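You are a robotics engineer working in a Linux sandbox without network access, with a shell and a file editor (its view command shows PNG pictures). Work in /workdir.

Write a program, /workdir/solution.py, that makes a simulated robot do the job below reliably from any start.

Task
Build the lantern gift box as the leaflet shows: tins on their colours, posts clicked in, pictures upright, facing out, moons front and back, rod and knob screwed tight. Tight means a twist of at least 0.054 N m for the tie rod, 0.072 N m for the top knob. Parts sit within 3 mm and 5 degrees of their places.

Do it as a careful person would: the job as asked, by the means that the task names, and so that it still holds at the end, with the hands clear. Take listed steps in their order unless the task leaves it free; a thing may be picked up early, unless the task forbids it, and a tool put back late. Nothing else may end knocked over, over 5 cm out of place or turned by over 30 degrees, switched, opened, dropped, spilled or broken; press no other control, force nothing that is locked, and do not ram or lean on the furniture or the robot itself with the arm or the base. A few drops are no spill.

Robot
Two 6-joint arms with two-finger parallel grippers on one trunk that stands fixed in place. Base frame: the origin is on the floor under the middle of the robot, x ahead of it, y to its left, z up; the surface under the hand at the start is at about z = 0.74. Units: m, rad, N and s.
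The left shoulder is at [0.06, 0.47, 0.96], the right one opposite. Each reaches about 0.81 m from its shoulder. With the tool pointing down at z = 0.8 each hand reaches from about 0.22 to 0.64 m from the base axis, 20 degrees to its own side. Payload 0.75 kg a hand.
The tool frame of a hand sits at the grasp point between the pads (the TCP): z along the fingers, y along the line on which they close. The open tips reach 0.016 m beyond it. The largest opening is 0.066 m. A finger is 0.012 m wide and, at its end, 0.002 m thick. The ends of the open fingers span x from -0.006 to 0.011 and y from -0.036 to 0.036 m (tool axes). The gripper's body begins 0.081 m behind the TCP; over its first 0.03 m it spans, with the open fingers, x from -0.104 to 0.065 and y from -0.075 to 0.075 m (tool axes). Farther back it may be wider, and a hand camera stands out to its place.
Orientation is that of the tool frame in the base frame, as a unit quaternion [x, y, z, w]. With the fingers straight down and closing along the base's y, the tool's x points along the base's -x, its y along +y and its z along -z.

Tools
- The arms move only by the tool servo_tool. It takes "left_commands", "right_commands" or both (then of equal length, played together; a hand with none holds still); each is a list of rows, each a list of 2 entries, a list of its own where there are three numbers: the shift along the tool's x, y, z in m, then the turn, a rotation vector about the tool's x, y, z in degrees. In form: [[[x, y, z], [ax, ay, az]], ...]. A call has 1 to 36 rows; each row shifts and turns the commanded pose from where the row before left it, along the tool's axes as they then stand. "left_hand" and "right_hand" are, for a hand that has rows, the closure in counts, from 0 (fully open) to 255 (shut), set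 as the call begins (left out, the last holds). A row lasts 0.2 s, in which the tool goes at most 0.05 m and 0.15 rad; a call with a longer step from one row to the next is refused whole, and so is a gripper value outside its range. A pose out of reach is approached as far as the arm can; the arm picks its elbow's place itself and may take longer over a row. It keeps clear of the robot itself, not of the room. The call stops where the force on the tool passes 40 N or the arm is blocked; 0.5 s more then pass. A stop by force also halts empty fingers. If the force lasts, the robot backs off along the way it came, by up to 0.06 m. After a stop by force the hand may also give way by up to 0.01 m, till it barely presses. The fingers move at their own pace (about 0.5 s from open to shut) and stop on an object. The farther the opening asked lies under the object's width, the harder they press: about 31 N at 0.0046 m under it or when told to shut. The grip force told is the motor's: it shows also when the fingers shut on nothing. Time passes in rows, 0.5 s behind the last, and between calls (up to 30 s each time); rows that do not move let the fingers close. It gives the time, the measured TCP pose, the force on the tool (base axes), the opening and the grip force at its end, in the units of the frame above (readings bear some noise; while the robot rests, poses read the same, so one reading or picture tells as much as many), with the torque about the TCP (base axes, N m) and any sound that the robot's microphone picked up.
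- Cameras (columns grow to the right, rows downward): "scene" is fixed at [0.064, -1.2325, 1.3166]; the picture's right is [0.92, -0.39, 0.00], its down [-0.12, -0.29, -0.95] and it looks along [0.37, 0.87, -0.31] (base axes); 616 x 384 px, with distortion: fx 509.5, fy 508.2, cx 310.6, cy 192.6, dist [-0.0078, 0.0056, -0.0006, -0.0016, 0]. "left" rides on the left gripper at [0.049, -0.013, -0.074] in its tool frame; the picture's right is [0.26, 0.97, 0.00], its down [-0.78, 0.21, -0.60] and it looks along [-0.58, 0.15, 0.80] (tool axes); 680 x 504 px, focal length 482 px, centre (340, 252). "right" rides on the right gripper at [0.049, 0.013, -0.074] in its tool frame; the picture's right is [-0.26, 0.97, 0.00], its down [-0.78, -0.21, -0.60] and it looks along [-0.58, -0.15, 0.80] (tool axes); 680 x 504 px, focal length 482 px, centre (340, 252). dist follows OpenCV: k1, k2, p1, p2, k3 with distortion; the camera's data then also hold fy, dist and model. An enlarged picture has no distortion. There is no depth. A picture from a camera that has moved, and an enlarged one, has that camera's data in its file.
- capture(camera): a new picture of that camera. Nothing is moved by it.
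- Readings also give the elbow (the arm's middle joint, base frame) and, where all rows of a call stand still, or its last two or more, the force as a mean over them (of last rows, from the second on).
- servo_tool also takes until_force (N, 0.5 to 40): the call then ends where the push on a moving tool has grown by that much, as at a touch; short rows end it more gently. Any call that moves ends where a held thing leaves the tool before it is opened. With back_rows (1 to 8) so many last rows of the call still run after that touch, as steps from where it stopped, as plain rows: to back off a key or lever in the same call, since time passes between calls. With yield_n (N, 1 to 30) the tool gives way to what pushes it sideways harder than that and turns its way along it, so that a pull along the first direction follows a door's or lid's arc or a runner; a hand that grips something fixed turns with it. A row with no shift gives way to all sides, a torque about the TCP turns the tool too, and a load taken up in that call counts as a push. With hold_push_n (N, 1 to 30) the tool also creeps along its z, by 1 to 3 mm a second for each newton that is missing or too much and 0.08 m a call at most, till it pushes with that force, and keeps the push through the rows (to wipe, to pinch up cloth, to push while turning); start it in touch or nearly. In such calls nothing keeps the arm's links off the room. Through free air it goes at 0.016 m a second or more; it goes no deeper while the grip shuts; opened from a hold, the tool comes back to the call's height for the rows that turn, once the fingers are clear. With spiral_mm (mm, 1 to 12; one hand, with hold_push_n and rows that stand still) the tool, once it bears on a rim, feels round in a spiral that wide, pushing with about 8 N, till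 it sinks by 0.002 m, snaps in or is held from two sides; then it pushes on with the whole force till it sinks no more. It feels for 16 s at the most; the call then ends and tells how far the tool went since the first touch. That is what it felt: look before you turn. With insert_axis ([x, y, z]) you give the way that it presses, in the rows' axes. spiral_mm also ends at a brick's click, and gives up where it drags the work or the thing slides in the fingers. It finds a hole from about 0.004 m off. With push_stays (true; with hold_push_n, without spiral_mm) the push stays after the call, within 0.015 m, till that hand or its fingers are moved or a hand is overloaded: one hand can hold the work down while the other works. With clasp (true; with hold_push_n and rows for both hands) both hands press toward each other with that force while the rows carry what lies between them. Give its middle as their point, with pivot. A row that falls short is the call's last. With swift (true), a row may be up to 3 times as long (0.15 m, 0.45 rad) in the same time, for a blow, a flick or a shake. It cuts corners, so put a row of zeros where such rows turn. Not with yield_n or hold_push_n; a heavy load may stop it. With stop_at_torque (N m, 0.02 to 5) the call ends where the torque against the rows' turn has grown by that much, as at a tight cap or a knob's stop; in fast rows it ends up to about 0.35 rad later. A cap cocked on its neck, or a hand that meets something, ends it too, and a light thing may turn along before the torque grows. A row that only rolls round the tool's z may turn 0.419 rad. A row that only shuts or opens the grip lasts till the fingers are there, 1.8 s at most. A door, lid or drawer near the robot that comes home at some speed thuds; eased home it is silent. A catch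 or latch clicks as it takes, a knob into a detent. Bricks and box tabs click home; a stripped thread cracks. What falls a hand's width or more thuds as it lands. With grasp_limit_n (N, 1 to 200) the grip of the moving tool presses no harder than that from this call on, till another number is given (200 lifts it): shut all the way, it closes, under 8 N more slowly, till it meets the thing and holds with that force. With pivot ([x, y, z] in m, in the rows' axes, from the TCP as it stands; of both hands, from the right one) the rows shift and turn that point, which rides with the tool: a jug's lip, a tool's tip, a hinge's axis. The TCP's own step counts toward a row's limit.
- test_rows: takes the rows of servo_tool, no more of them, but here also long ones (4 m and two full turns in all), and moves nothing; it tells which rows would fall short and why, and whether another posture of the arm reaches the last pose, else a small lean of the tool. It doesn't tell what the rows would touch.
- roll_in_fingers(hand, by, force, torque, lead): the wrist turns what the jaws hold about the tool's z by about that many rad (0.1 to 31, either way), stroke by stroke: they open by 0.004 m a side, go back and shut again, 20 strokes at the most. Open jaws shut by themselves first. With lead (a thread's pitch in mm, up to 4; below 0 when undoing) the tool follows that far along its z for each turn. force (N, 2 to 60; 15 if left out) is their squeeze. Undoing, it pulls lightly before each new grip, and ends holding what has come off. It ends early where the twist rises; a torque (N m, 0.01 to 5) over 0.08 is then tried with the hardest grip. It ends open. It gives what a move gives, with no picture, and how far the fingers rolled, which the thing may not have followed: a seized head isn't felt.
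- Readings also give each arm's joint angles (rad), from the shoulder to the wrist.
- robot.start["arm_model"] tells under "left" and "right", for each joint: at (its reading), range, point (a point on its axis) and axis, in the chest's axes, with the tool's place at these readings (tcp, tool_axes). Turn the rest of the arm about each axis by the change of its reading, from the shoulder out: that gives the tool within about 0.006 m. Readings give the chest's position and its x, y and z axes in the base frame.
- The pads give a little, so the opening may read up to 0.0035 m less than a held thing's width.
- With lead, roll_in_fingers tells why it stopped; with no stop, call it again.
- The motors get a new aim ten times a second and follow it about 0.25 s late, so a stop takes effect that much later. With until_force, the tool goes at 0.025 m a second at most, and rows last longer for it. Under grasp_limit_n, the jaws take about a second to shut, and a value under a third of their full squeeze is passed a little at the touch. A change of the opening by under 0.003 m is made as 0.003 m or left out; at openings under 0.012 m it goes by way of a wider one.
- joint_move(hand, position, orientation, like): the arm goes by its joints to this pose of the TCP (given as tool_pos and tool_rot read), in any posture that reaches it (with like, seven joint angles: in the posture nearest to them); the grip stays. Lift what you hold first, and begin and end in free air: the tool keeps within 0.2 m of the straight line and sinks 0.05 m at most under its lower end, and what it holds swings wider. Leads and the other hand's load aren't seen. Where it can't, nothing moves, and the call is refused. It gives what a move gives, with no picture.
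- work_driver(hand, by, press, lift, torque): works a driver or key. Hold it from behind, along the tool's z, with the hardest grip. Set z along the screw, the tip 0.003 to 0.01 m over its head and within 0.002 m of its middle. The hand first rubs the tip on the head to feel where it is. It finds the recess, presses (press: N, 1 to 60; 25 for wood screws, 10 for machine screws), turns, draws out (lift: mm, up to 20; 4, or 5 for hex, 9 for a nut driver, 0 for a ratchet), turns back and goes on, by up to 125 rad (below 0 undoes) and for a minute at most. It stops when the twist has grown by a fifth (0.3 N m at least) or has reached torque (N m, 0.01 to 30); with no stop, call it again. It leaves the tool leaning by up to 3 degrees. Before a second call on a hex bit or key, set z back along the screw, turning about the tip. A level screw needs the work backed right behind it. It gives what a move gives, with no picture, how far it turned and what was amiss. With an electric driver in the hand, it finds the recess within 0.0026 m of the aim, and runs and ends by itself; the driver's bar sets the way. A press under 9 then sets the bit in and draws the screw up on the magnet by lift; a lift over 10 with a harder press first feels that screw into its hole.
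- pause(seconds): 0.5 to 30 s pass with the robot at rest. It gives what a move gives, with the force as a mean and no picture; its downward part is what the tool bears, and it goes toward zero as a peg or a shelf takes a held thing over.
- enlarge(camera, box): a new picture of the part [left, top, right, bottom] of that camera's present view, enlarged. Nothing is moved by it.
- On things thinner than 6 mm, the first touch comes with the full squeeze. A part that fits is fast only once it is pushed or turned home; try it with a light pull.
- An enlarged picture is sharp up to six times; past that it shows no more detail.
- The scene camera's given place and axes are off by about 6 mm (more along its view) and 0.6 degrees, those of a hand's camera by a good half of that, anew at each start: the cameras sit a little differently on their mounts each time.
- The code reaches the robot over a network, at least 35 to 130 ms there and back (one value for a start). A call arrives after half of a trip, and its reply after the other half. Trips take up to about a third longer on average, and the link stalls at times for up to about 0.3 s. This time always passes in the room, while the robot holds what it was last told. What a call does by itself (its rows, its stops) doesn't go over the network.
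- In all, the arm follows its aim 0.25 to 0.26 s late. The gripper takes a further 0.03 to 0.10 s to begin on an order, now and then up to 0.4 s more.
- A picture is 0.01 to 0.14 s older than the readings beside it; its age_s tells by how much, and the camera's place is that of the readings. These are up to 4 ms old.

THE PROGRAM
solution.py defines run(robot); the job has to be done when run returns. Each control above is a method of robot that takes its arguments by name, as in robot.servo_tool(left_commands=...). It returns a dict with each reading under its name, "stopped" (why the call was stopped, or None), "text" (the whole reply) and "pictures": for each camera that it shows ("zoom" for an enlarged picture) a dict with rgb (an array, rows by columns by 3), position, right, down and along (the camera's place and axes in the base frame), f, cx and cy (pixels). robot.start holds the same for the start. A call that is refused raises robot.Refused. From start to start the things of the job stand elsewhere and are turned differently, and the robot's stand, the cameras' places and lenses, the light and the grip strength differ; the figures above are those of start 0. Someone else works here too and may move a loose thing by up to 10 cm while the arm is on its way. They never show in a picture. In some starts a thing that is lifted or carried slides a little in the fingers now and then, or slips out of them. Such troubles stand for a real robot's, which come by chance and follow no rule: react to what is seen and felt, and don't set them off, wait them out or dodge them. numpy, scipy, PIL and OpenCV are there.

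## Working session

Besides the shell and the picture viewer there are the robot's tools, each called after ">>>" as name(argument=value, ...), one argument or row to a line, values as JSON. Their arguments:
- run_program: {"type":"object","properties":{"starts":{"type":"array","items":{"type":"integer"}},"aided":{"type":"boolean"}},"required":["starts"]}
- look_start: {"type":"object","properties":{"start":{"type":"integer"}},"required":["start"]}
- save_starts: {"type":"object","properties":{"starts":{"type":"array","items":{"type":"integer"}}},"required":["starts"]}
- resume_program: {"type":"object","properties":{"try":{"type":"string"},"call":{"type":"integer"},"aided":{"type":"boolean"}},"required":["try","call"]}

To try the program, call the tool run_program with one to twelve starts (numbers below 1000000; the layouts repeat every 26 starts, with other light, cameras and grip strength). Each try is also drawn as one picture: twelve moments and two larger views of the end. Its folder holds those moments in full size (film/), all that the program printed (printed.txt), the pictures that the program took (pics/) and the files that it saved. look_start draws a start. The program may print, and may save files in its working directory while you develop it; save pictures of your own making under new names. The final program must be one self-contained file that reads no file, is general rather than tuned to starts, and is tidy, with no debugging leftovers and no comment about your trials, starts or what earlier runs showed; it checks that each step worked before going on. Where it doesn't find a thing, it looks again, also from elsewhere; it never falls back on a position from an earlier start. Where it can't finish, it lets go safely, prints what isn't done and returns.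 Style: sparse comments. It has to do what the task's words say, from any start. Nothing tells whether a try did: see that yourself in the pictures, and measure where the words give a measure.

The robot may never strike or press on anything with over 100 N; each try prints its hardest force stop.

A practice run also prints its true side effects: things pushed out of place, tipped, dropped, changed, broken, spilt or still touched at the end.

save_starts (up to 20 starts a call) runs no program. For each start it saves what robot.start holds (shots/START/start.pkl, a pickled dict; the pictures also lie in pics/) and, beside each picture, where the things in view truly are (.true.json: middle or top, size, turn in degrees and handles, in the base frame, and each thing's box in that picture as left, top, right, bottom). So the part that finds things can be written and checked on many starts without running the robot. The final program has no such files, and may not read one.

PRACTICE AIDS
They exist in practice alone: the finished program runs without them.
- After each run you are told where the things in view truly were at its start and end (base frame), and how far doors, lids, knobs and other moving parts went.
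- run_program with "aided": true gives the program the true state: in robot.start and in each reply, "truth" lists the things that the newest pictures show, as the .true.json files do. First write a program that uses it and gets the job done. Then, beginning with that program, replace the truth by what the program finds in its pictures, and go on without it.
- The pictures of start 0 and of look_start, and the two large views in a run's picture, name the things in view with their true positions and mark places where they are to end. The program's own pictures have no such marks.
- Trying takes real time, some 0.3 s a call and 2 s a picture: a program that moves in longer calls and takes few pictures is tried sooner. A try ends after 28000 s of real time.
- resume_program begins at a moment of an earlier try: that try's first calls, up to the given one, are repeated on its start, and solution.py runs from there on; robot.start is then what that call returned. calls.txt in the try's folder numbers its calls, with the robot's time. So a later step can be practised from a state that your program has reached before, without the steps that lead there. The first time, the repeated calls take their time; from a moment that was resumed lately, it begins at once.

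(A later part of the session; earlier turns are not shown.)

>>> run_program(
  starts=[139,140,141,142,143,144,145,146,147,148,149,150],
  aided=true,
)

```text
start 139: the program ran to its end; ended at 1654 s after 848 calls; force stops 0; side effects: none; picture: runs/071_start139/film.png
truly, at the start (base frame, m): lantern base middle [0.516, -0.007, 0.76], turned -91.0 degrees; tea tin middle [0.441, 0.211, 0.799], turned -92.0 degrees; tea tin middle [0.445, 0.347, 0.799], turned -92.0 degrees; tea tin middle [0.44, 0.143, 0.799], turned -92.0 degrees; tea tin middle [0.443, 0.279, 0.799], turned -92.0 degrees; moon panel middle [0.599, 0.309, 0.815], turned -92.0 degrees; blossom panel middle [0.595, 0.173, 0.815], turned -92.0 degrees; moon panel middle [0.662, 0.307, 0.815], turned -92.0 degrees; blossom panel middle [0.658, 0.171, 0.815], turned -92.0 degrees; large roof middle [0.637, -0.246, 0.775], turned -91.0 degrees; small roof middle [0.422, -0.196, 0.766], turned -167.0 degrees; corner post middle [0.519, 0.295, 0.825], turned -92.0 degrees; corner post middle [0.517, 0.243, 0.825], turned -92.0 degrees; corner post middle [0.516, 0.191, 0.825], turned -92.0 degrees; corner post middle [0.514, 0.139, 0.825], turned -92.0 degrees; tie rod middle [0.52, 0.347, 0.852], turned -92.0 degrees
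truly, at the end (base frame, m): lantern base middle [0.285, -0.001, 0.76], turned -92.0 degrees; blossom panel middle [0.284, -0.066, 0.836], turned -2.0 degrees; moon panel middle [0.219, 0.001, 0.836], turned -91.0 degrees; large roof middle [0.284, -0.001, 0.92], turned -1.0 degrees; small roof middle [0.285, -0.001, 0.959], turned -92.0 degrees; corner post middle [0.217, -0.065, 0.83], turned 88.0 degrees; corner post middle [0.349, -0.068, 0.83], turned 88.0 degrees; corner post middle [0.221, 0.067, 0.83], turned -91.0 degrees; tie rod middle [0.285, -0.001, 0.879], turned -76.0 degrees; top knob middle [0.435, 0.06, 0.754], turned -171.0 degrees; lantern parts stand middle [0.54, 0.235, 0.753], turned -83.0 degrees
the top knob no way to take the knob

start 140: the program ran to its end; ended at 1942 s after 967 calls; force stops 0; side effects: none; picture: runs/071_start140/film.png
truly, at the start (base frame, m): lantern base middle [0.533, 0.0, 0.76], turned 88.0 degrees; tea tin middle [0.455, 0.226, 0.799], turned -90.0 degrees; tea tin middle [0.455, 0.362, 0.799], turned -90.0 degrees; tea tin middle [0.455, 0.158, 0.799], turned -90.0 degrees; tea tin middle [0.455, 0.294, 0.799], turned -90.0 degrees; moon panel middle [0.61, 0.328, 0.815], turned -90.0 degrees; blossom panel middle [0.61, 0.192, 0.815], turned -90.0 degrees; moon panel middle [0.673, 0.328, 0.815], turned -90.0 degrees; blossom panel middle [0.673, 0.192, 0.815], turned -90.0 degrees; large roof middle [0.64, -0.245, 0.775], turned -90.0 degrees; small roof middle [0.428, -0.168, 0.766], turned 96.0 degrees; corner post middle [0.53, 0.312, 0.825], turned -90.0 degrees; corner post middle [0.53, 0.26, 0.825], turned -90.0 degrees; corner post middle [0.53, 0.208, 0.825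], turned -90.0 degrees; corner post middle [0.53, 0.156, 0.825], turned -90.0 degrees; tie rod middle [0.53, 0.364, 0.852], turned -90.0 degrees
truly, at the end (base frame, m): lantern base middle [0.276, 0.002, 0.76], turned 89.0 degrees; moon panel middle [0.341, 0.002, 0.836], turned 89.0 degrees; blossom panel middle [0.275, -0.063, 0.836], turned -1.0 degrees; moon panel middle [0.21, 0.003, 0.836], turned -91.0 degrees; blossom panel middle [0.277, 0.068, 0.836], turned 179.0 degrees; large roof middle [0.359, 0.007, 0.919], turned -54.0 degrees; small roof middle [0.428, -0.168, 0.766], turned 96.0 degrees; corner post middle [0.209, -0.063, 0.83], turned 89.0 degrees; corner post middle [0.341, -0.065, 0.83], turned 89.0 degrees; corner post middle [0.211, 0.069, 0.83], turned -91.0 degrees; corner post middle [0.343, 0.067, 0.83], turned -91.0 degrees; tie rod middle [0.276, 0.002, 0.879], turned -76.0 degrees; top knob middle [0.475, -0.315, 0.767], turned -90.0 degrees; lantern parts stand middle [0.543, 0.257, 0.753], turned -81.0 degrees
the large roof a roof is nowhere to be seen

start 141: the program ran to its end; ended at 2285 s after 1064 calls; force stops 0; side effects: none; picture: runs/071_start141/film.png
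truly, at the start (base frame, m): lantern base middle [0.616, -0.118, 0.76], turned 178.0 degrees; tea tin middle [0.455, 0.126, 0.799], turned -90.0 degrees; tea tin middle [0.455, 0.262, 0.799], turned -90.0 degrees; tea tin middle [0.455, 0.058, 0.799], turned -90.0 degrees; tea tin middle [0.455, 0.194, 0.799], turned -90.0 degrees; moon panel middle [0.61, 0.228, 0.815], turned -90.0 degrees; blossom panel middle [0.61, 0.092, 0.815], turned -90.0 degrees; moon panel middle [0.673, 0.228, 0.815], turned -90.0 degrees; blossom panel middle [0.673, 0.092, 0.815], turned -90.0 degrees; large roof middle [0.625, -0.343, 0.775], turned -89.0 degrees; small roof middle [0.44, -0.27, 0.766], turned 84.0 degrees; corner post middle [0.53, 0.212, 0.825], turned -90.0 degrees; corner post middle [0.53, 0.16, 0.825], turned -90.0 degrees; corner post middle [0.53, 0.108, 0.825], turned -90.0 degrees; corner post middle [0.53, 0.056, 0.825], turned -90.0 degrees; tie rod middle [0.53, 0.264, 0.852], turned -90.0 degrees
truly, at the end (base frame, m): lantern base middle [0.283, 0.006, 0.76], turned 180.0 degrees; moon panel middle [0.284, -0.06, 0.836], turned 0.0 degrees; moon panel middle [0.284, 0.072, 0.836], turned 180.0 degrees; blossom panel middle [0.217, 0.005, 0.836], turned -90.0 degrees; large roof middle [0.283, 0.006, 0.92], turned 0.0 degrees; small roof middle [0.447, -0.163, 0.764], turned -36.0 degrees; corner post middle [0.217, -0.06, 0.83], turned 90.0 degrees; corner post middle [0.349, -0.06, 0.83], turned -91.0 degrees; corner post middle [0.218, 0.072, 0.83], turned -90.0 degrees; corner post middle [0.35, 0.072, 0.83], turned 179.0 degrees; tie rod middle [0.283, 0.006, 0.879], turned -60.0 degrees; top knob middle [0.461, -0.415, 0.767], turned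 -89.0 degrees; orange t-shirt middle [0.47, 0.618, 0.776], its own corners (two of the hem, then the upper outer ends) [[0.475, 0.539, 0.745], [0.467, 0.611, 0.745], [0.569, 0.668, 0.745], [0.394, 0.563, 0.745]], the middle of its top edge [0.493, 0.702, 0.749], 20% lying open; roof board middle [0.56, -0.344, 0.747], turned -89.0 degrees; garment tub middle [0.48, 0.615, 0.782], turned 0.0 degrees
the small roof a roof is nowhere to be seen

start 142: the program ran to its end; ended at 1957 s after 997 calls; force stops 0; side effects: none; picture: runs/071_start142/film.png
truly, at the start (base frame, m): lantern base middle [0.492, -0.101, 0.76], turned -102.0 degrees; tea tin middle [0.468, 0.124, 0.799], turned -87.0 degrees; tea tin middle [0.462, 0.26, 0.799], turned -87.0 degrees; tea tin middle [0.471, 0.056, 0.799], turned -87.0 degrees; tea tin middle [0.465, 0.192, 0.799], turned -87.0 degrees; moon panel middle [0.619, 0.232, 0.815], turned -87.0 degrees; blossom panel middle [0.625, 0.097, 0.815], turned -87.0 degrees; moon panel middle [0.681, 0.235, 0.815], turned -87.0 degrees; blossom panel middle [0.687, 0.099, 0.815], turned -87.0 degrees; large roof middle [0.593, -0.395, 0.775], turned 89.0 degrees; small roof middle [0.426, -0.298, 0.766], turned 99.0 degrees; corner post middle [0.539, 0.213, 0.825], turned -87.0 degrees; corner post middle [0.542, 0.161, 0.825], turned -87.0 degrees; corner post middle [0.544, 0.109, 0.825], turned -87.0 degrees; corner post middle [0.546, 0.057, 0.825], turned -87.0 degrees; tie rod middle [0.537, 0.265, 0.852], turned -87.0 degrees
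truly, at the end (base frame, m): lantern base middle [0.275, 0.004, 0.76], turned -88.0 degrees; blossom panel middle [0.278, -0.062, 0.836], turned 2.0 degrees; moon panel middle [0.21, 0.002, 0.836], turned -88.0 degrees; blossom panel middle [0.274, 0.07, 0.836], turned -178.0 degrees; large roof middle [0.275, 0.004, 0.92], turned -178.0 degrees; small roof middle [0.273, -0.059, 0.938], turned -174.0 degrees; corner post middle [0.212, -0.064, 0.83], turned 92.0 degrees; corner post middle [0.343, -0.06, 0.83], turned -89.0 degrees; corner post middle [0.208, 0.068, 0.83], turned -179.0 degrees; corner post middle [0.339, 0.072, 0.83], turned -179.0 degrees; tie rod middle [0.275, 0.004, 0.879], turned -58.0 degrees; top knob middle [0.457, -0.396, 0.763], turned 116.0 degrees; orange t-shirt middle [0.47, 0.618, 0.776], its own corners (two of the hem, then the upper outer ends) [[0.475, 0.539, 0.745], [0.467, 0.611, 0.745], [0.569, 0.668, 0.745], [0.394, 0.563, 0.745]], the middle of its top edge [0.493, 0.702, 0.749], 20% lying open; garment tub middle [0.48, 0.615, 0.782], turned 0.0 degrees; roof board middle [0.558, -0.364, 0.747], turned -91.0 degrees
the small roof a roof is nowhere to be seen

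start 143: the program ran to its end; ended at 2292 s after 1181 calls; force stops 0; side effects: none; picture: runs/071_start143/film.png
truly, at the start (base frame, m): lantern base middle [0.492, -0.108, 0.76], turned 11.0 degrees; tea tin middle [0.468, 0.118, 0.799], turned -84.0 degrees; tea tin middle [0.454, 0.253, 0.799], turned -84.0 degrees; tea tin middle [0.474, 0.05, 0.799], turned -84.0 degrees; tea tin middle [0.461, 0.185, 0.799], turned -84.0 degrees; moon panel middle [0.612, 0.234, 0.815], turned -84.0 degrees; blossom panel middle [0.625, 0.099, 0.815], turned -84.0 degrees; moon panel middle [0.674, 0.24, 0.815], turned -84.0 degrees; blossom panel middle [0.688, 0.105, 0.815], turned -84.0 degrees; large roof middle [0.625, -0.344, 0.775], turned -90.0 degrees; small roof middle [0.426, -0.327, 0.766], turned 176.0 degrees; corner post middle [0.534, 0.211, 0.825], turned -84.0 degrees; corner post middle [0.539, 0.159, 0.825], turned -84.0 degrees; corner post middle [0.544, 0.107, 0.825], turned -84.0 degrees; corner post middle [0.549, 0.055, 0.825], turned -84.0 degrees; tie rod middle [0.529, 0.262, 0.852], turned -84.0 degrees
truly, at the end (base frame, m): lantern base middle [0.288, 0.0, 0.76], turned -1.0 degrees; moon panel middle [0.286, -0.066, 0.836], turned -1.0 degrees; large roof middle [0.288, 0.0, 0.92], turned 89.0 degrees; small roof middle [0.288, -0.001, 0.959], turned -91.0 degrees; corner post middle [0.221, -0.064, 0.83], turned 88.0 degrees; corner post middle [0.353, -0.067, 0.83], turned -91.0 degrees; corner post middle [0.356, 0.065, 0.83], turned -92.0 degrees; top knob middle [0.378, -0.301, 0.756], turned -136.0 degrees; orange t-shirt middle [0.471, 0.618, 0.776], its own corners (two of the hem, then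 the upper outer ends) [[0.475, 0.539, 0.745], [0.467, 0.611, 0.745], [0.569, 0.667, 0.745], [0.394, 0.563, 0.745]], the middle of its top edge [0.493, 0.702, 0.749], 20% lying open; garment tub middle [0.48, 0.615, 0.782], turned 0.0 degrees; roof board middle [0.56, -0.345, 0.747], turned -90.0 degrees
the top knob capped

start 144: the program ran to its end; ended at 1814 s after 910 calls; force stops 0; side effects: none; picture: runs/071_start144/film.png
truly, at the start (base frame, m): lantern base middle [0.5, -0.122, 0.76], turned 83.0 degrees; tea tin middle [0.47, 0.128, 0.799], turned -94.0 degrees; tea tin middle [0.479, 0.264, 0.799], turned -94.0 degrees; tea tin middle [0.465, 0.06, 0.799], turned -94.0 degrees; tea tin middle [0.474, 0.196, 0.799], turned -94.0 degrees; moon panel middle [0.631, 0.219, 0.815], turned -94.0 degrees; blossom panel middle [0.622, 0.083, 0.815], turned -94.0 degrees; moon panel middle [0.694, 0.215, 0.815], turned -94.0 degrees; blossom panel middle [0.685, 0.079, 0.815], turned -94.0 degrees; large roof middle [0.623, -0.366, 0.775], turned -95.0 degrees; small roof middle [0.457, -0.31, 0.766], turned -95.0 degrees; corner post middle [0.551, 0.209, 0.825], turned -94.0 degrees; corner post middle [0.547, 0.157, 0.825], turned -94.0 degrees; corner post middle [0.543, 0.105, 0.825], turned -94.0 degrees; corner post middle [0.54, 0.053, 0.825], turned -94.0 degrees; tie rod middle [0.554, 0.26, 0.852], turned -94.0 degrees
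truly, at the end (base frame, m): lantern base middle [0.282, 0.002, 0.76], turned 90.0 degrees; moon panel middle [0.215, 0.002, 0.836], turned -90.0 degrees; blossom panel middle [0.281, 0.069, 0.836], turned 180.0 degrees; large roof middle [0.281, 0.002, 0.92], turned 0.0 degrees; small roof middle [0.268, -0.072, 0.934], turned -4.0 degrees; corner post middle [0.216, -0.064, 0.83], turned 90.0 degrees; corner post middle [0.348, 0.068, 0.83], turned 180.0 degrees; tie rod middle [0.282, 0.002, 0.879], turned -75.0 degrees; top knob middle [0.453, -0.422, 0.767], turned -95.0 degrees; orange t-shirt middle [0.471, 0.618, 0.776], its own corners (two of the hem, then the upper outer ends) [[0.475, 0.539, 0.745], [0.467, 0.611, 0.745], [0.569, 0.667, 0.745], [0.394, 0.563, 0.745]], the middle of its top edge [0.493, 0.702, 0.749], 20% lying open; roof board middle [0.558, -0.36, 0.747], turned -95.0 degrees; garment tub middle [0.48, 0.615, 0.782], turned 0.0 degrees
the small roof a roof is nowhere to be seen

start 145: the program ran to its end; ended at 2271 s after 1062 calls; force stops 0; side effects: none; picture: runs/071_start145/film.png
truly, at the start (base frame, m): lantern base middle [0.559, -0.064, 0.76], turned -93.0 degrees; tea tin middle [0.466, 0.17, 0.799], turned -90.0 degrees; tea tin middle [0.465, 0.306, 0.799], turned -90.0 degrees; tea tin middle [0.466, 0.102, 0.799], turned -90.0 degrees; tea tin middle [0.466, 0.238, 0.799], turned -90.0 degrees; moon panel middle [0.62, 0.273, 0.815], turned -90.0 degrees; blossom panel middle [0.621, 0.137, 0.815], turned -90.0 degrees; moon panel middle [0.683, 0.273, 0.815], turned -90.0 degrees; blossom panel middle [0.684, 0.137, 0.815], turned -90.0 degrees; large roof middle [0.623, -0.322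, 0.775], turned -95.0 degrees; small roof middle [0.435, -0.245, 0.766], turned -24.0 degrees; corner post middle [0.541, 0.257, 0.825], turned -90.0 degrees; corner post middle [0.541, 0.205, 0.825], turned -90.0 degrees; corner post middle [0.541, 0.153, 0.825], turned -90.0 degrees; corner post middle [0.541, 0.101, 0.825], turned -90.0 degrees; tie rod middle [0.54, 0.309, 0.852], turned -90.0 degrees
truly, at the end (base frame, m): lantern base middle [0.275, -0.005, 0.76], turned -90.0 degrees; moon panel middle [0.209, -0.005, 0.836], turned -90.0 degrees; blossom panel middle [0.275, 0.061, 0.836], turned -180.0 degrees; large roof middle [0.275, -0.006, 0.927], turned 0.0 degrees; small roof middle [0.39, -0.144, 0.757], turned 102.0 degrees; corner post middle [0.209, -0.072, 0.83], turned 90.0 degrees; corner post middle [0.209, 0.06, 0.83], turned -91.0 degrees; corner post middle [0.341, 0.061, 0.83], turned 180.0 degrees; tie rod middle [0.275, -0.005, 0.879], turned -75.0 degrees; top knob middle [0.463, -0.403, 0.763], turned -26.0 degrees; roof board middle [0.558, -0.316, 0.747], turned -95.0 degrees; orange t-shirt middle [0.47, 0.668, 0.776], its own corners (two of the hem, then the upper outer ends) [[0.475, 0.589, 0.745], [0.467, 0.661, 0.745], [0.569, 0.718, 0.745], [0.394, 0.613, 0.745]], the middle of its top edge [0.493, 0.752, 0.749], 20% lying open; lantern parts stand middle [0.535, 0.217, 0.753], turned -79.0 degrees
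the small roof a roof is nowhere to be seen

start 146: the program ran to its end; ended at 2548 s after 1282 calls; force stops 0; side effects: none; picture: runs/071_start146/film.png
truly, at the start (base frame, m): lantern base middle [0.548, -0.067, 0.76], turned -159.0 degrees; tea tin middle [0.455, 0.176, 0.799], turned -90.0 degrees; tea tin middle [0.455, 0.312, 0.799], turned -90.0 degrees; tea tin middle [0.455, 0.108, 0.799], turned -90.0 degrees; tea tin middle [0.455, 0.244, 0.799], turned -90.0 degrees; moon panel middle [0.61, 0.278, 0.815], turned -90.0 degrees; blossom panel middle [0.61, 0.142, 0.815], turned -90.0 degrees; moon panel middle [0.673, 0.278, 0.815], turned -90.0 degrees; blossom panel middle [0.673, 0.142, 0.815], turned -90.0 degrees; large roof middle [0.626, -0.321, 0.775], turned -93.0 degrees; small roof middle [0.459, -0.269, 0.766], turned -93.0 degrees; corner post middle [0.53, 0.262, 0.825], turned -90.0 degrees; corner post middle [0.53, 0.21, 0.825], turned -90.0 degrees; corner post middle [0.53, 0.158, 0.825], turned -90.0 degrees; corner post middle [0.53, 0.106, 0.825], turned -90.0 degrees; tie rod middle [0.53, 0.314, 0.852], turned -90.0 degrees
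truly, at the end (base frame, m): lantern base middle [0.288, -0.008, 0.76], turned 178.0 degrees; moon panel middle [0.287, -0.074, 0.836], turned -2.0 degrees; moon panel middle [0.291, 0.058, 0.836], turned 178.0 degrees; blossom panel middle [0.222, -0.006, 0.836], turned -92.0 degrees; large roof middle [0.287, -0.008, 0.92], turned -2.0 degrees; small roof middle [0.287, -0.008, 0.958], turned -1.0 degrees; corner post middle [0.22, -0.072, 0.83], turned 89.0 degrees; corner post middle [0.352, -0.076, 0.83], turned 89.0 degrees; corner post middle [0.224, 0.06, 0.83], turned -92.0 degrees; corner post middle [0.356, 0.056, 0.83], turned -92.0 degrees; top knob middle [0.288, -0.008, 0.994], turned 69.0 degrees; roof board middle [0.56, -0.318, 0.747], turned -93.0 degrees; orange t-shirt middle [0.47, 0.668, 0.776], its own corners (two of the hem, then the upper outer ends) [[0.475, 0.589, 0.745], [0.467, 0.661, 0.745], [0.569, 0.718, 0.745], [0.394, 0.613, 0.745]], the middle of its top edge [0.493, 0.752, 0.749], 20% lying open; garment tub middle [0.48, 0.665, 0.782], turned 0.0 degrees

start 147: the program ran to its end; ended at 2404 s after 1136 calls; force stops 1, the hardest at 40 N; side effects: none; picture: runs/071_start147/film.png
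truly, at the start (base frame, m): lantern base middle [0.527, -0.011, 0.76], turned -103.0 degrees; tea tin middle [0.446, 0.222, 0.799], turned -92.0 degrees; tea tin middle [0.451, 0.358, 0.799], turned -92.0 degrees; tea tin middle [0.443, 0.154, 0.799], turned -92.0 degrees; tea tin middle [0.448, 0.29, 0.799], turned -92.0 degrees; moon panel middle [0.605, 0.318, 0.815], turned -92.0 degrees; blossom panel middle [0.599, 0.182, 0.815], turned -92.0 degrees; moon panel middle [0.667, 0.315, 0.815], turned -92.0 degrees; blossom panel middle [0.662, 0.179, 0.815], turned -92.0 degrees; large roof middle [0.64, -0.245, 0.775], turned -90.0 degrees; small roof middle [0.424, -0.194, 0.766], turned 87.0 degrees; corner post middle [0.524, 0.305, 0.825], turned -92.0 degrees; corner post middle [0.522, 0.253, 0.825], turned -92.0 degrees; corner post middle [0.52, 0.201, 0.825], turned -92.0 degrees; corner post middle [0.518, 0.149, 0.825], turned -92.0 degrees; tie rod middle [0.526, 0.357, 0.852], turned -92.0 degrees
truly, at the end (base frame, m): lantern base middle [0.269, -0.006, 0.76], turned -96.0 degrees; moon panel middle [0.202, 0.0, 0.836], turned -96.0 degrees; blossom panel middle [0.276, 0.06, 0.836], turned 174.0 degrees; large roof middle [0.268, -0.006, 0.92], turned -5.0 degrees; small roof middle [0.393, -0.138, 0.762], turned -27.0 degrees; corner post middle [0.196, -0.065, 0.83], turned 84.0 degrees; corner post middle [0.21, 0.066, 0.83], turned -95.0 degrees; corner post middle [0.341, 0.053, 0.83], turned -95.0 degrees; tie rod middle [0.269, -0.006, 0.879], turned -81.0 degrees; top knob middle [0.458, -0.385, 0.754], turned 9.0 degrees; lantern parts stand middle [0.538, 0.242, 0.753], turned -82.0 degrees
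the small roof a roof is nowhere to be seen

start 148: the program ran to its end; ended at 1836 s after 980 calls; force stops 8, the hardest at 54 N; side effects: none; picture: runs/071_start148/film.png
truly, at the start (base frame, m): lantern base middle [0.523, 0.002, 0.76], turned -176.0 degrees; tea tin middle [0.459, 0.224, 0.799], turned -89.0 degrees; tea tin middle [0.455, 0.36, 0.799], turned -89.0 degrees; tea tin middle [0.461, 0.156, 0.799], turned -89.0 degrees; tea tin middle [0.457, 0.292, 0.799], turned -89.0 degrees; moon panel middle [0.611, 0.33, 0.815], turned -89.0 degrees; blossom panel middle [0.615, 0.194, 0.815], turned -89.0 degrees; moon panel middle [0.674, 0.331, 0.815], turned -89.0 degrees; blossom panel middle [0.677, 0.195, 0.815], turned -89.0 degrees; large roof middle [0.64, -0.245, 0.775], turned -90.0 degrees; small roof middle [0.437, -0.19, 0.766], turned -120.0 degrees; corner post middle [0.532, 0.312, 0.825], turned -89.0 degrees; corner post middle [0.533, 0.26, 0.825], turned -89.0 degrees; corner post middle [0.534, 0.208, 0.825], turned -89.0 degrees; corner post middle [0.536, 0.156, 0.825], turned -89.0 degrees; tie rod middle [0.53, 0.364, 0.852], turned -89.0 degrees
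truly, at the end (base frame, m): lantern base middle [0.27, 0.003, 0.76], turned 180.0 degrees; moon panel middle [0.269, -0.062, 0.836], turned 0.0 degrees; blossom panel middle [0.204, 0.004, 0.836], turned -90.0 degrees; large roof middle [0.269, 0.004, 0.92], turned 0.0 degrees; small roof middle [0.412, -0.077, 0.757], turned -96.0 degrees; corner post middle [0.203, -0.062, 0.83], turned 90.0 degrees; corner post middle [0.335, -0.063, 0.83], turned -90.0 degrees; corner post middle [0.204, 0.07, 0.83], turned -90.0 degrees; tie rod middle [0.27, 0.003, 0.879], turned -75.0 degrees; top knob middle [0.459, -0.385, 0.754], turned 44.0 degrees; lantern parts stand middle [0.537, 0.258, 0.753], turned -78.0 degrees
the small roof the right arm met something

start 149: the program ran to its end; ended at 2084 s after 997 calls; force stops 0; side effects: none; picture: runs/071_start149/film.png
truly, at the start (base frame, m): lantern base middle [0.53, -0.021, 0.76], turned -73.0 degrees; tea tin middle [0.451, 0.224, 0.799], turned -93.0 degrees; tea tin middle [0.459, 0.359, 0.799], turned -93.0 degrees; tea tin middle [0.447, 0.156, 0.799], turned -93.0 degrees; tea tin middle [0.455, 0.291, 0.799], turned -93.0 degrees; moon panel middle [0.612, 0.316, 0.815], turned -93.0 degrees; blossom panel middle [0.604, 0.18, 0.815], turned -93.0 degrees; moon panel middle [0.675, 0.312, 0.815], turned -93.0 degrees; blossom panel middle [0.666, 0.176, 0.815], turned -93.0 degrees; large roof middle [0.64, -0.245, 0.775], turned -90.0 degrees; small roof middle [0.47, -0.203, 0.766], turned -90.0 degrees; corner post middle [0.531, 0.305, 0.825], turned -93.0 degrees; corner post middle [0.528, 0.253, 0.825], turned -93.0 degrees; corner post middle [0.525, 0.201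, 0.825], turned -93.0 degrees; corner post middle [0.522, 0.149, 0.825], turned -93.0 degrees; tie rod middle [0.534, 0.357, 0.852], turned -93.0 degrees
truly, at the end (base frame, m): lantern base middle [0.277, 0.005, 0.76], turned -90.0 degrees; moon panel middle [0.343, 0.005, 0.836], turned 90.0 degrees; blossom panel middle [0.276, -0.061, 0.836], turned 0.0 degrees; moon panel middle [0.211, 0.006, 0.836], turned -91.0 degrees; blossom panel middle [0.277, 0.071, 0.836], turned 180.0 degrees; large roof middle [0.486, -0.106, 0.77], turned 133.0 degrees; small roof middle [0.47, -0.203, 0.766], turned -90.0 degrees; corner post middle [0.211, -0.061, 0.83], turned 90.0 degrees; corner post middle [0.343, -0.062, 0.83], turned 90.0 degrees; corner post middle [0.212, 0.071, 0.83], turned -90.0 degrees; corner post middle [0.344, 0.07, 0.83], turned -90.0 degrees; tie rod middle [0.277, 0.005, 0.879], turned -75.0 degrees; top knob middle [0.468, -0.292, 0.763], turned 141.0 degrees; lantern parts stand middle [0.539, 0.243, 0.753], turned -82.0 degrees
the large roof a roof is nowhere to be seen

start 150: the program ran to its end; ended at 1837 s after 931 calls; force stops 0; side effects: none; picture: runs/071_start150/film.png
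truly, at the start (base frame, m): lantern base middle [0.492, -0.057, 0.76], turned -67.0 degrees; tea tin middle [0.455, 0.176, 0.799], turned -90.0 degrees; tea tin middle [0.455, 0.312, 0.799], turned -90.0 degrees; tea tin middle [0.455, 0.108, 0.799], turned -90.0 degrees; tea tin middle [0.455, 0.244, 0.799], turned -90.0 degrees; moon panel middle [0.61, 0.278, 0.815], turned -90.0 degrees; blossom panel middle [0.61, 0.142, 0.815], turned -90.0 degrees; moon panel middle [0.673, 0.278, 0.815], turned -90.0 degrees; blossom panel middle [0.673, 0.142, 0.815], turned -90.0 degrees; large roof middle [0.64, -0.295, 0.775], turned -90.0 degrees; small roof middle [0.47, -0.253, 0.766], turned -90.0 degrees; corner post middle [0.53, 0.262, 0.825], turned -90.0 degrees; corner post middle [0.53, 0.21, 0.825], turned -90.0 degrees; corner post middle [0.53, 0.158, 0.825], turned -90.0 degrees; corner post middle [0.53, 0.106, 0.825], turned -90.0 degrees; tie rod middle [0.53, 0.314, 0.852], turned -90.0 degrees
truly, at the end (base frame, m): lantern base middle [0.282, 0.004, 0.76], turned -90.0 degrees; blossom panel middle [0.282, -0.061, 0.836], turned 0.0 degrees; blossom panel middle [0.283, 0.07, 0.836], turned 180.0 degrees; large roof middle [0.281, 0.004, 0.92], turned 0.0 degrees; small roof middle [0.281, 0.004, 0.958], turned 0.0 degrees; corner post middle [0.215, -0.062, 0.83], turned 90.0 degrees; corner post middle [0.347, -0.062, 0.83], turned 89.0 degrees; corner post middle [0.216, 0.07, 0.83], turned 89.0 degrees; corner post middle [0.348, 0.07, 0.83], turned -90.0 degrees; top knob middle [0.282, 0.004, 0.994], turned 64.0 degrees; orange t-shirt middle [0.47, 0.668, 0.776], its own corners (two of the hem, then the upper outer ends) [[0.475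, 0.589, 0.745], [0.467, 0.661, 0.745], [0.569, 0.718, 0.745], [0.394, 0.613, 0.745]], the middle of its top edge [0.493, 0.752, 0.749], 20% lying open; roof board middle [0.574, -0.295, 0.747], turned -90.0 degrees
```

```bash
cd /workdir; for s in 139 140 141 142 143 144 145 147 148 149; do echo "== $s"; grep -hE "DROP|OUTCOME|RETRY|STOP|tip0" runs/071_start$s/log.txt | cut -c1-220 | head -20; done; wc -l src/*.py
```

```text
== 139
[181] RETRY the tin has slid in the fingers ['place_tin:2272', 'lead_in:2244', 'mind:2162']
[184] RETRY no free way for the left arm ['place_tin:2271', 'hold:2103', 'regrip:2171', 'travel:1286']
[186] RETRY no free way for the left arm ['place_tin:2271', 'hold:2103', 'regrip:2171', 'travel:1286']
[739] DROP knob way [ 0.43 -0.12  0.92]
[741] RETRY the knob was dropped on purpose ['place_knob:2682', 'travel:1292', 'follow:2914']
[786] RETRY the right hand finds no place to look from ['recover:2715', 'find_part:2942', 'find_part:1707', 'find_knob:1842', 'study_knob:1855', 'look:1416', 'viewpoint:1315']
[829] RETRY no way to take the knob ['place_knob:2671', 'stand_knob:2655', 'take:2087', 'choose:1455']
[831] RETRY no way to take the knob ['place_knob:2671', 'stand_knob:2655', 'take:2087', 'choose:1455']
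[833] RETRY no way to take the knob ['place_knob:2671', 'stand_knob:2655', 'take:2087', 'choose:1455']
[835] RETRY no way to take the knob ['place_knob:2671', 'stand_knob:2655', 'take:2087', 'choose:1455']
[837] RETRY no way to take the knob ['place_knob:2671', 'stand_knob:2655', 'take:2087', 'choose:1455']
[839] RETRY no way to take the knob ['place_knob:2671', 'stand_knob:2655', 'take:2087', 'choose:1455']
[841] RETRY no way to take the knob ['place_knob:2671', 'stand_knob:2655', 'take:2087', 'choose:1455']
[843] RETRY no way to take the knob ['place_knob:2671', 'stand_knob:2655', 'take:2087', 'choose:1455']
[843] OUTCOME the top knob way no way to take the knob 121
== 140
[24] RETRY the base isn't where it was ['survey_base:1599', 'calibrate:1563']
[609] RETRY the panel has slid in the fingers ['place_panel:2593', 'slot_panel:2434', 'mind:2162']
[661] DROP large roof way [ 0.31 -0.    1.09]
[663] RETRY the large roof was dropped on purpose ['place_roof:2608', 'travel:1292', 'follow:2914']
[697] RETRY a roof is nowhere to be seen ['recover:2715', 'find_part:2942', 'find_part:1709', 'find_roofs:1834']
[731] RETRY a roof is nowhere to be seen ['recover:2715', 'find_part:2942', 'find_part:1709', 'find_roofs:1834']
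[764] RETRY a roof is nowhere to be seen ['recover:2715', 'find_part:2942', 'find_part:1709', 'find_roofs:1834']
[797] RETRY a roof is nowhere to be seen ['recover:2715', 'find_part:2942', 'find_part:1709', 'find_roofs:1834']
[830] RETRY a roof is nowhere to be seen ['recover:2715', 'find_part:2942', 'find_part:1709', 'find_roofs:1834']
[863] RETRY a roof is nowhere to be seen ['recover:2715', 'find_part:2942', 'find_part:1709', 'find_roofs:1834']
[896] RETRY a roof is nowhere to be seen ['recover:2715', 'find_part:2942', 'find_part:1709', 'find_roofs:1834']
[929] RETRY a roof is nowhere to be seen ['recover:2715', 'find_part:2942', 'find_part:1709', 'find_roofs:1834']
[962] RETRY a roof is nowhere to be seen ['recover:2715', 'find_part:2942', 'find_part:1709', 'find_roofs:1834']
[962] OUTCOME the large roof way a roof is nowhere to be seen 315
== 141
[478] DROP panel way [0.56 0.21 0.79]
[480] RETRY the panel was dropped on purpose ['place_panel:2592', 'regrip:2171', 'travel:1292', 'follow:2914']
[543] OUTCOME panel 1 way ok 76
[759] DROP small roof way [ 0.4  -0.12  0.96]
[761] RETRY the small roof was dropped on purpose ['place_roof:2608', 'travel:1292', 'follow:2914']
[795] RETRY a roof is nowhere to be seen ['recover:2715', 'find_part:2942', 'find_part:1709', 'find_roofs:1834']
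[828] RETRY a roof is nowhere to be seen ['recover:2715', 'find_part:2942', 'find_part:1709', 'find_roofs:1834']
[861] RETRY a roof is nowhere to be seen ['recover:2715', 'find_part:2942', 'find_part:1709', 'find_roofs:1834']
[894] RETRY a roof is nowhere to be seen ['recover:2715', 'find_part:2942', 'find_part:1709', 'find_roofs:1834']
[927] RETRY a roof is nowhere to be seen ['recover:2715', 'find_part:2942', 'find_part:1709', 'find_roofs:1834']
[960] RETRY a roof is nowhere to be seen ['recover:2715', 'find_part:2942', 'find_part:1709', 'find_roofs:1834']
[993] RETRY a roof is nowhere to be seen ['recover:2715', 'find_part:2942', 'find_part:1709', 'find_roofs:1834']
[1026] RETRY a roof is nowhere to be seen ['recover:2715', 'find_part:2942', 'find_part:1709', 'find_roofs:1834']
[1059] RETRY a roof is nowhere to be seen ['recover:2715', 'find_part:2942', 'find_part:1709', 'find_roofs:1834']
[1059] OUTCOME the small roof way a roof is nowhere to be seen 315
== 142
[544] RETRY a panel sticks in its grooves ['place_panel:2593', 'slot_panel:2444']
[668] DROP large roof way [ 0.28 -0.    1.06]
[670] RETRY the large roof was dropped on purpose ['place_roof:2608', 'travel:1292', 'follow:2914']
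[677] OUTCOME the large roof way ok 23
[691] DROP small roof way [ 0.28 -0.03  1.07]
[693] RETRY the small roof was dropped on purpose ['place_roof:2608', 'travel:1292', 'follow:2914']
[728] RETRY a roof is nowhere to be seen ['recover:2715', 'find_part:2942', 'find_part:1709', 'find_roofs:1834']
[761] RETRY a roof is nowhere to be seen ['recover:2715', 'find_part:2942', 'find_part:1709', 'find_roofs:1834']
[794] RETRY a roof is nowhere to be seen ['recover:2715', 'find_part:2942', 'find_part:1709', 'find_roofs:1834']
[827] RETRY a roof is nowhere to be seen ['recover:2715', 'find_part:2942', 'find_part:1709', 'find_roofs:1834']
[860] RETRY a roof is nowhere to be seen ['recover:2715', 'find_part:2942', 'find_part:1709', 'find_roofs:1834']
[893] RETRY a roof is nowhere to be seen ['recover:2715', 'find_part:2942', 'find_part:1709', 'find_roofs:1834']
[926] RETRY a roof is nowhere to be seen ['recover:2715', 'find_part:2942', 'find_part:1709', 'find_roofs:1834']
[959] RETRY a roof is nowhere to be seen ['recover:2715', 'find_part:2942', 'find_part:1709', 'find_roofs:1834']
[992] RETRY a roof is nowhere to be seen ['recover:2715', 'find_part:2942', 'find_part:1709', 'find_roofs:1834']
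[992] OUTCOME the small roof way a roof is nowhere to be seen 315
== 143
[228] RETRY the post has slid in the fingers ['place_post:2290', 'lead_in:2244', 'mind:2162']
[647] DROP large roof way [ 0.44 -0.06  0.97]
[649] RETRY the large roof was dropped on purpose ['place_roof:2608', 'travel:1292', 'follow:2914']
[701] OUTCOME the large roof way ok 68
[716] DROP small roof way [ 0.39 -0.12  0.97]
[718] RETRY the small roof was dropped on purpose ['place_roof:2608', 'travel:1292', 'follow:2914']
[754] OUTCOME the small roof way ok 53
[771]     right servo_tool STOP stopped in row 6 (right hand): the held thing left the tool; the commanded pose is now the measured one 
[771] RETRY the knob slipped from the fingers ['place_knob:2671', 'stand_knob:2655', 'take:2091', 'lift:1028', 'follow:2915', 'follow:991', 'send:967', 'call:2938', 'call:958']
[793] DROP knob way [ 0.35 -0.35  0.78]
[795] RETRY the knob was dropped on purpose ['place_knob:2671', 'stand_knob:2655', 'put_down:2190', 'travel:1292', 'follow:2914']
[893] RETRY the knob is nowhere to be seen ['recover:2715', 'find_part:2942', 'find_part:1707', 'find_knob:1844']
[991] RETRY the knob is nowhere to be seen ['recover:2715', 'find_part:2942', 'find_part:1707', 'find_knob:1844']
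[1084] RETRY the knob is nowhere to be seen ['recover:2715', 'find_part:2942', 'find_part:1707', 'find_knob:1844']
[1176] OUTCOME the top knob way capped 422
== 144
[642] DROP small roof way [ 0.26 -0.04  1.1 ]
[644] RETRY the small roof was dropped on purpose ['place_roof:2608', 'travel:1292', 'follow:2914']
[673] RETRY a roof is nowhere to be seen ['recover:2715', 'find_part:2942', 'find_part:1709', 'find_roofs:1834']
[702] RETRY a roof is nowhere to be seen ['recover:2715', 'find_part:2942', 'find_part:1709', 'find_roofs:1834']
[731] RETRY a roof is nowhere to be seen ['recover:2715', 'find_part:2942', 'find_part:1709', 'find_roofs:1834']
[760] RETRY a roof is nowhere to be seen ['recover:2715', 'find_part:2942', 'find_part:1709', 'find_roofs:1834']
[789] RETRY a roof is nowhere to be seen ['recover:2715', 'find_part:2942', 'find_part:1709', 'find_roofs:1834']
[818] RETRY a roof is nowhere to be seen ['recover:2715', 'find_part:2942', 'find_part:1709', 'find_roofs:1834']
[847] RETRY a roof is nowhere to be seen ['recover:2715', 'find_part:2942', 'find_part:1709', 'find_roofs:1834']
[876] RETRY a roof is nowhere to be seen ['recover:2715', 'find_part:2942', 'find_part:1709', 'find_roofs:1834']
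[905] RETRY a roof is nowhere to be seen ['recover:2715', 'find_part:2942', 'find_part:1709', 'find_roofs:1834']
[905] OUTCOME the small roof way a roof is nowhere to be seen 276
== 145
[447] DROP panel way [0.25 0.26 0.84]
[449] RETRY the panel was dropped on purpose ['place_panel:2592', 'regrip:2171', 'travel:1292', 'follow:2914']
[502]       tip0 [105.14  -5.95   5.62] [-2.4  3.9  3.1]
[504] RETRY the panel isn't between the fingers ['place_panel:2579', 'pick_up_panel:2543', 'tip_up:2533']
[524]       tip0 [123.69  -2.08   2.48] [-2.6 11.2  4.9]
[578] OUTCOME panel 1 way ok 142
[781] DROP small roof way [ 0.39 -0.11  1.  ]
[783] RETRY the small roof was dropped on purpose ['place_roof:2608', 'travel:1292', 'follow:2914']
[817] RETRY a roof is nowhere to be seen ['recover:2715', 'find_part:2942', 'find_part:1709', 'find_roofs:1834']
[838] RETRY the small roof isn't between the fingers ['place_roof:2606', 'hold:2100', 'take:2088', 'grasp:2078']
[872] RETRY a roof is nowhere to be seen ['recover:2715', 'find_part:2942', 'find_part:1709', 'find_roofs:1834']
[905] RETRY a roof is nowhere to be seen ['recover:2715', 'find_part:2942', 'find_part:1709', 'find_roofs:1834']
[938] RETRY a roof is nowhere to be seen ['recover:2715', 'find_part:2942', 'find_part:1709', 'find_roofs:1834']
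[971] RETRY a roof is nowhere to be seen ['recover:2715', 'find_part:2942', 'find_part:1709', 'find_roofs:1834']
[990] RETRY the small roof isn't between the fingers ['place_roof:2606', 'hold:2100', 'take:2088', 'grasp:2078']
[1024] RETRY a roof is nowhere to be seen ['recover:2715', 'find_part:2942', 'find_part:1709', 'find_roofs:1834']
[1057] RETRY a roof is nowhere to be seen ['recover:2715', 'find_part:2942', 'find_part:1709', 'find_roofs:1834']
[1057] OUTCOME the small roof way a roof is nowhere to be seen 291
== 147
[419] DROP panel way [0.54 0.28 0.84]
[421] RETRY the panel was dropped on purpose ['place_panel:2592', 'regrip:2171', 'travel:1292', 'follow:2914']
[500]       tip0 [117.81  -3.65   3.66] [-5.2 14.4  9.2]
[502] RETRY the panel isn't between the fingers ['place_panel:2579', 'pick_up_panel:2543', 'tip_up:2533']
[522]     left servo_tool STOP stopped in row 6 (left hand): the force on the tool passed its limit at 40 N (the readings are from after the stop); the commanded pose is now the measured one 
[522]       tip0 [123.37  -0.63   3.84] [ 1.8 -0.6  0.6]
[524] RETRY the panel isn't between the fingers ['place_panel:2579', 'pick_up_panel:2543', 'tip_up:2533']
[545]       tip0 [118.38  -5.66   3.41] [-6.9 16.4 13.6]
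[591] OUTCOME panel 1 way ok 185
[663] RETRY the base isn't where it was ['place_base:2030', 'calibrate:1563']
[831] DROP small roof way [ 0.39 -0.13  0.97]
[833] RETRY the small roof was dropped on purpose ['place_roof:2608', 'travel:1292', 'follow:2914']
[867] RETRY a roof is nowhere to be seen ['recover:2715', 'find_part:2942', 'find_part:1709', 'find_roofs:1834']
[900] RETRY a roof is nowhere to be seen ['recover:2715', 'find_part:2942', 'find_part:1709', 'find_roofs:1834']
[933] RETRY a roof is nowhere to be seen ['recover:2715', 'find_part:2942', 'find_part:1709', 'find_roofs:1834']
[966] RETRY a roof is nowhere to be seen ['recover:2715', 'find_part:2942', 'find_part:1709', 'find_roofs:1834']
[999] RETRY a roof is nowhere to be seen ['recover:2715', 'find_part:2942', 'find_part:1709', 'find_roofs:1834']
[1032] RETRY a roof is nowhere to be seen ['recover:2715', 'find_part:2942', 'find_part:1709', 'find_roofs:1834']
[1065] RETRY a roof is nowhere to be seen ['recover:2715', 'find_part:2942', 'find_part:1709', 'find_roofs:1834']
[1098] RETRY a roof is nowhere to be seen ['recover:2715', 'find_part:2942', 'find_part:1709', 'find_roofs:1834']
== 148
[719] RETRY the panel has slid in the fingers ['place_panel:2593', 'slot_panel:2434', 'mind:2162']
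[869] DROP small roof way [ 0.38 -0.08  0.98]
[871] RETRY the small roof was dropped on purpose ['place_roof:2608', 'travel:1292', 'follow:2914']
[901] RETRY the small roof isn't between the fingers ['place_roof:2606', 'hold:2100', 'take:2088', 'grasp:2078']
[920]     right servo_tool STOP stopped in row 2 (right hand): the force on the tool passed its limit at 49 N (the readings are from after the stop); the commanded pose is now the measured one 
[920] RETRY the right arm met something ['place_roof:2606', 'hold:2100', 'take:2088', 'grasp:2071', 'settle:1041']
[927]     right servo_tool STOP stopped in row 3 (right hand): the force on the tool passed its limit at 41 N (the readings are from after the stop); the commanded pose is now the measured one 
[927] RETRY the right arm met something ['place_roof:2606', 'hold:2100', 'take:2088', 'grasp:2071', 'settle:1041']
[935]     right servo_tool STOP stopped in row 2 (right hand): the force on the tool passed its limit at 54 N (the readings are from after the stop); the commanded pose is now the measured one 
[935] RETRY the right arm met something ['place_roof:2606', 'hold:2100', 'take:2088', 'grasp:2071', 'settle:1041']
[943]     right servo_tool STOP stopped in row 2 (right hand): the force on the tool passed its limit at 48 N (the readings are from after the stop); the commanded pose is now the measured one 
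[943] RETRY the right arm met something ['place_roof:2606', 'hold:2100', 'take:2088', 'grasp:2071', 'settle:1041']
[951]     right servo_tool STOP stopped in row 2 (right hand): the force on the tool passed its limit at 44 N (the readings are from after the stop); the commanded pose is now the measured one 
[951] RETRY the right arm met something ['place_roof:2606', 'hold:2100', 'take:2088', 'grasp:2071', 'settle:1041']
[959]     right servo_tool STOP stopped in row 2 (right hand): the force on the tool passed its limit at 44 N (the readings are from after the stop); the commanded pose is now the measured one 
[959] RETRY the right arm met something ['place_roof:2606', 'hold:2100', 'take:2088', 'grasp:2071', 'settle:1041']
[966]     right servo_tool STOP stopped in row 3 (right hand): the force on the tool passed its limit at 44 N (the readings are from after the stop); the commanded pose is now the measured one 
[966] RETRY the right arm met something ['place_roof:2606', 'hold:2100', 'take:2088', 'grasp:2071', 'settle:1041']
[974]     right servo_tool STOP stopped in row 2 (right hand): the force on the tool passed its limit at 51 N (the readings are from after the stop); the commanded pose is now the measured one 
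[974] RETRY the right arm met something ['place_roof:2606', 'hold:2100', 'take:2088', 'grasp:2071', 'settle:1041']
== 149
[151]     left servo_tool STOP stopped in row 19 (left hand): the held thing left the tool; the commanded pose is now the measured one 
[151] RETRY the tin slipped from the fingers ['place_tin:2272', 'lead_in:2240', 'travel:1292', 'follow:2915', 'follow:991', 'send:967', 'call:2938', 'call:958']
[690] DROP large roof way [ 0.4  -0.02  1.03]
[692] RETRY the large roof was dropped on purpose ['place_roof:2608', 'travel:1292', 'follow:2914']
[727] RETRY a roof is nowhere to be seen ['recover:2715', 'find_part:2942', 'find_part:1709', 'find_roofs:1834']
[761] RETRY a roof is nowhere to be seen ['recover:2715', 'find_part:2942', 'find_part:1709', 'find_roofs:1834']
[794] RETRY a roof is nowhere to be seen ['recover:2715', 'find_part:2942', 'find_part:1709', 'find_roofs:1834']
[827] RETRY a roof is nowhere to be seen ['recover:2715', 'find_part:2942', 'find_part:1709', 'find_roofs:1834']
[860] RETRY a roof is nowhere to be seen ['recover:2715', 'find_part:2942', 'find_part:1709', 'find_roofs:1834']
[893] RETRY a roof is nowhere to be seen ['recover:2715', 'find_part:2942', 'find_part:1709', 'find_roofs:1834']
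[926] RETRY a roof is nowhere to be seen ['recover:2715', 'find_part:2942', 'find_part:1709', 'find_roofs:1834']
[959] RETRY a roof is nowhere to be seen ['recover:2715', 'find_part:2942', 'find_part:1709', 'find_roofs:1834']
[992] RETRY a roof is nowhere to be seen ['recover:2715', 'find_part:2942', 'find_part:1709', 'find_roofs:1834']
[992] OUTCOME the large roof way a roof is nowhere to be seen 318
   131 src/a_geom.py
   501 src/b_vision.py
   154 src/c_parts.py
   373 src/d_arm.py
   318 src/e_cell.py
   382 src/f_find.py
   814 src/g_job.py
    78 src/h_run.py
  2751 total
```

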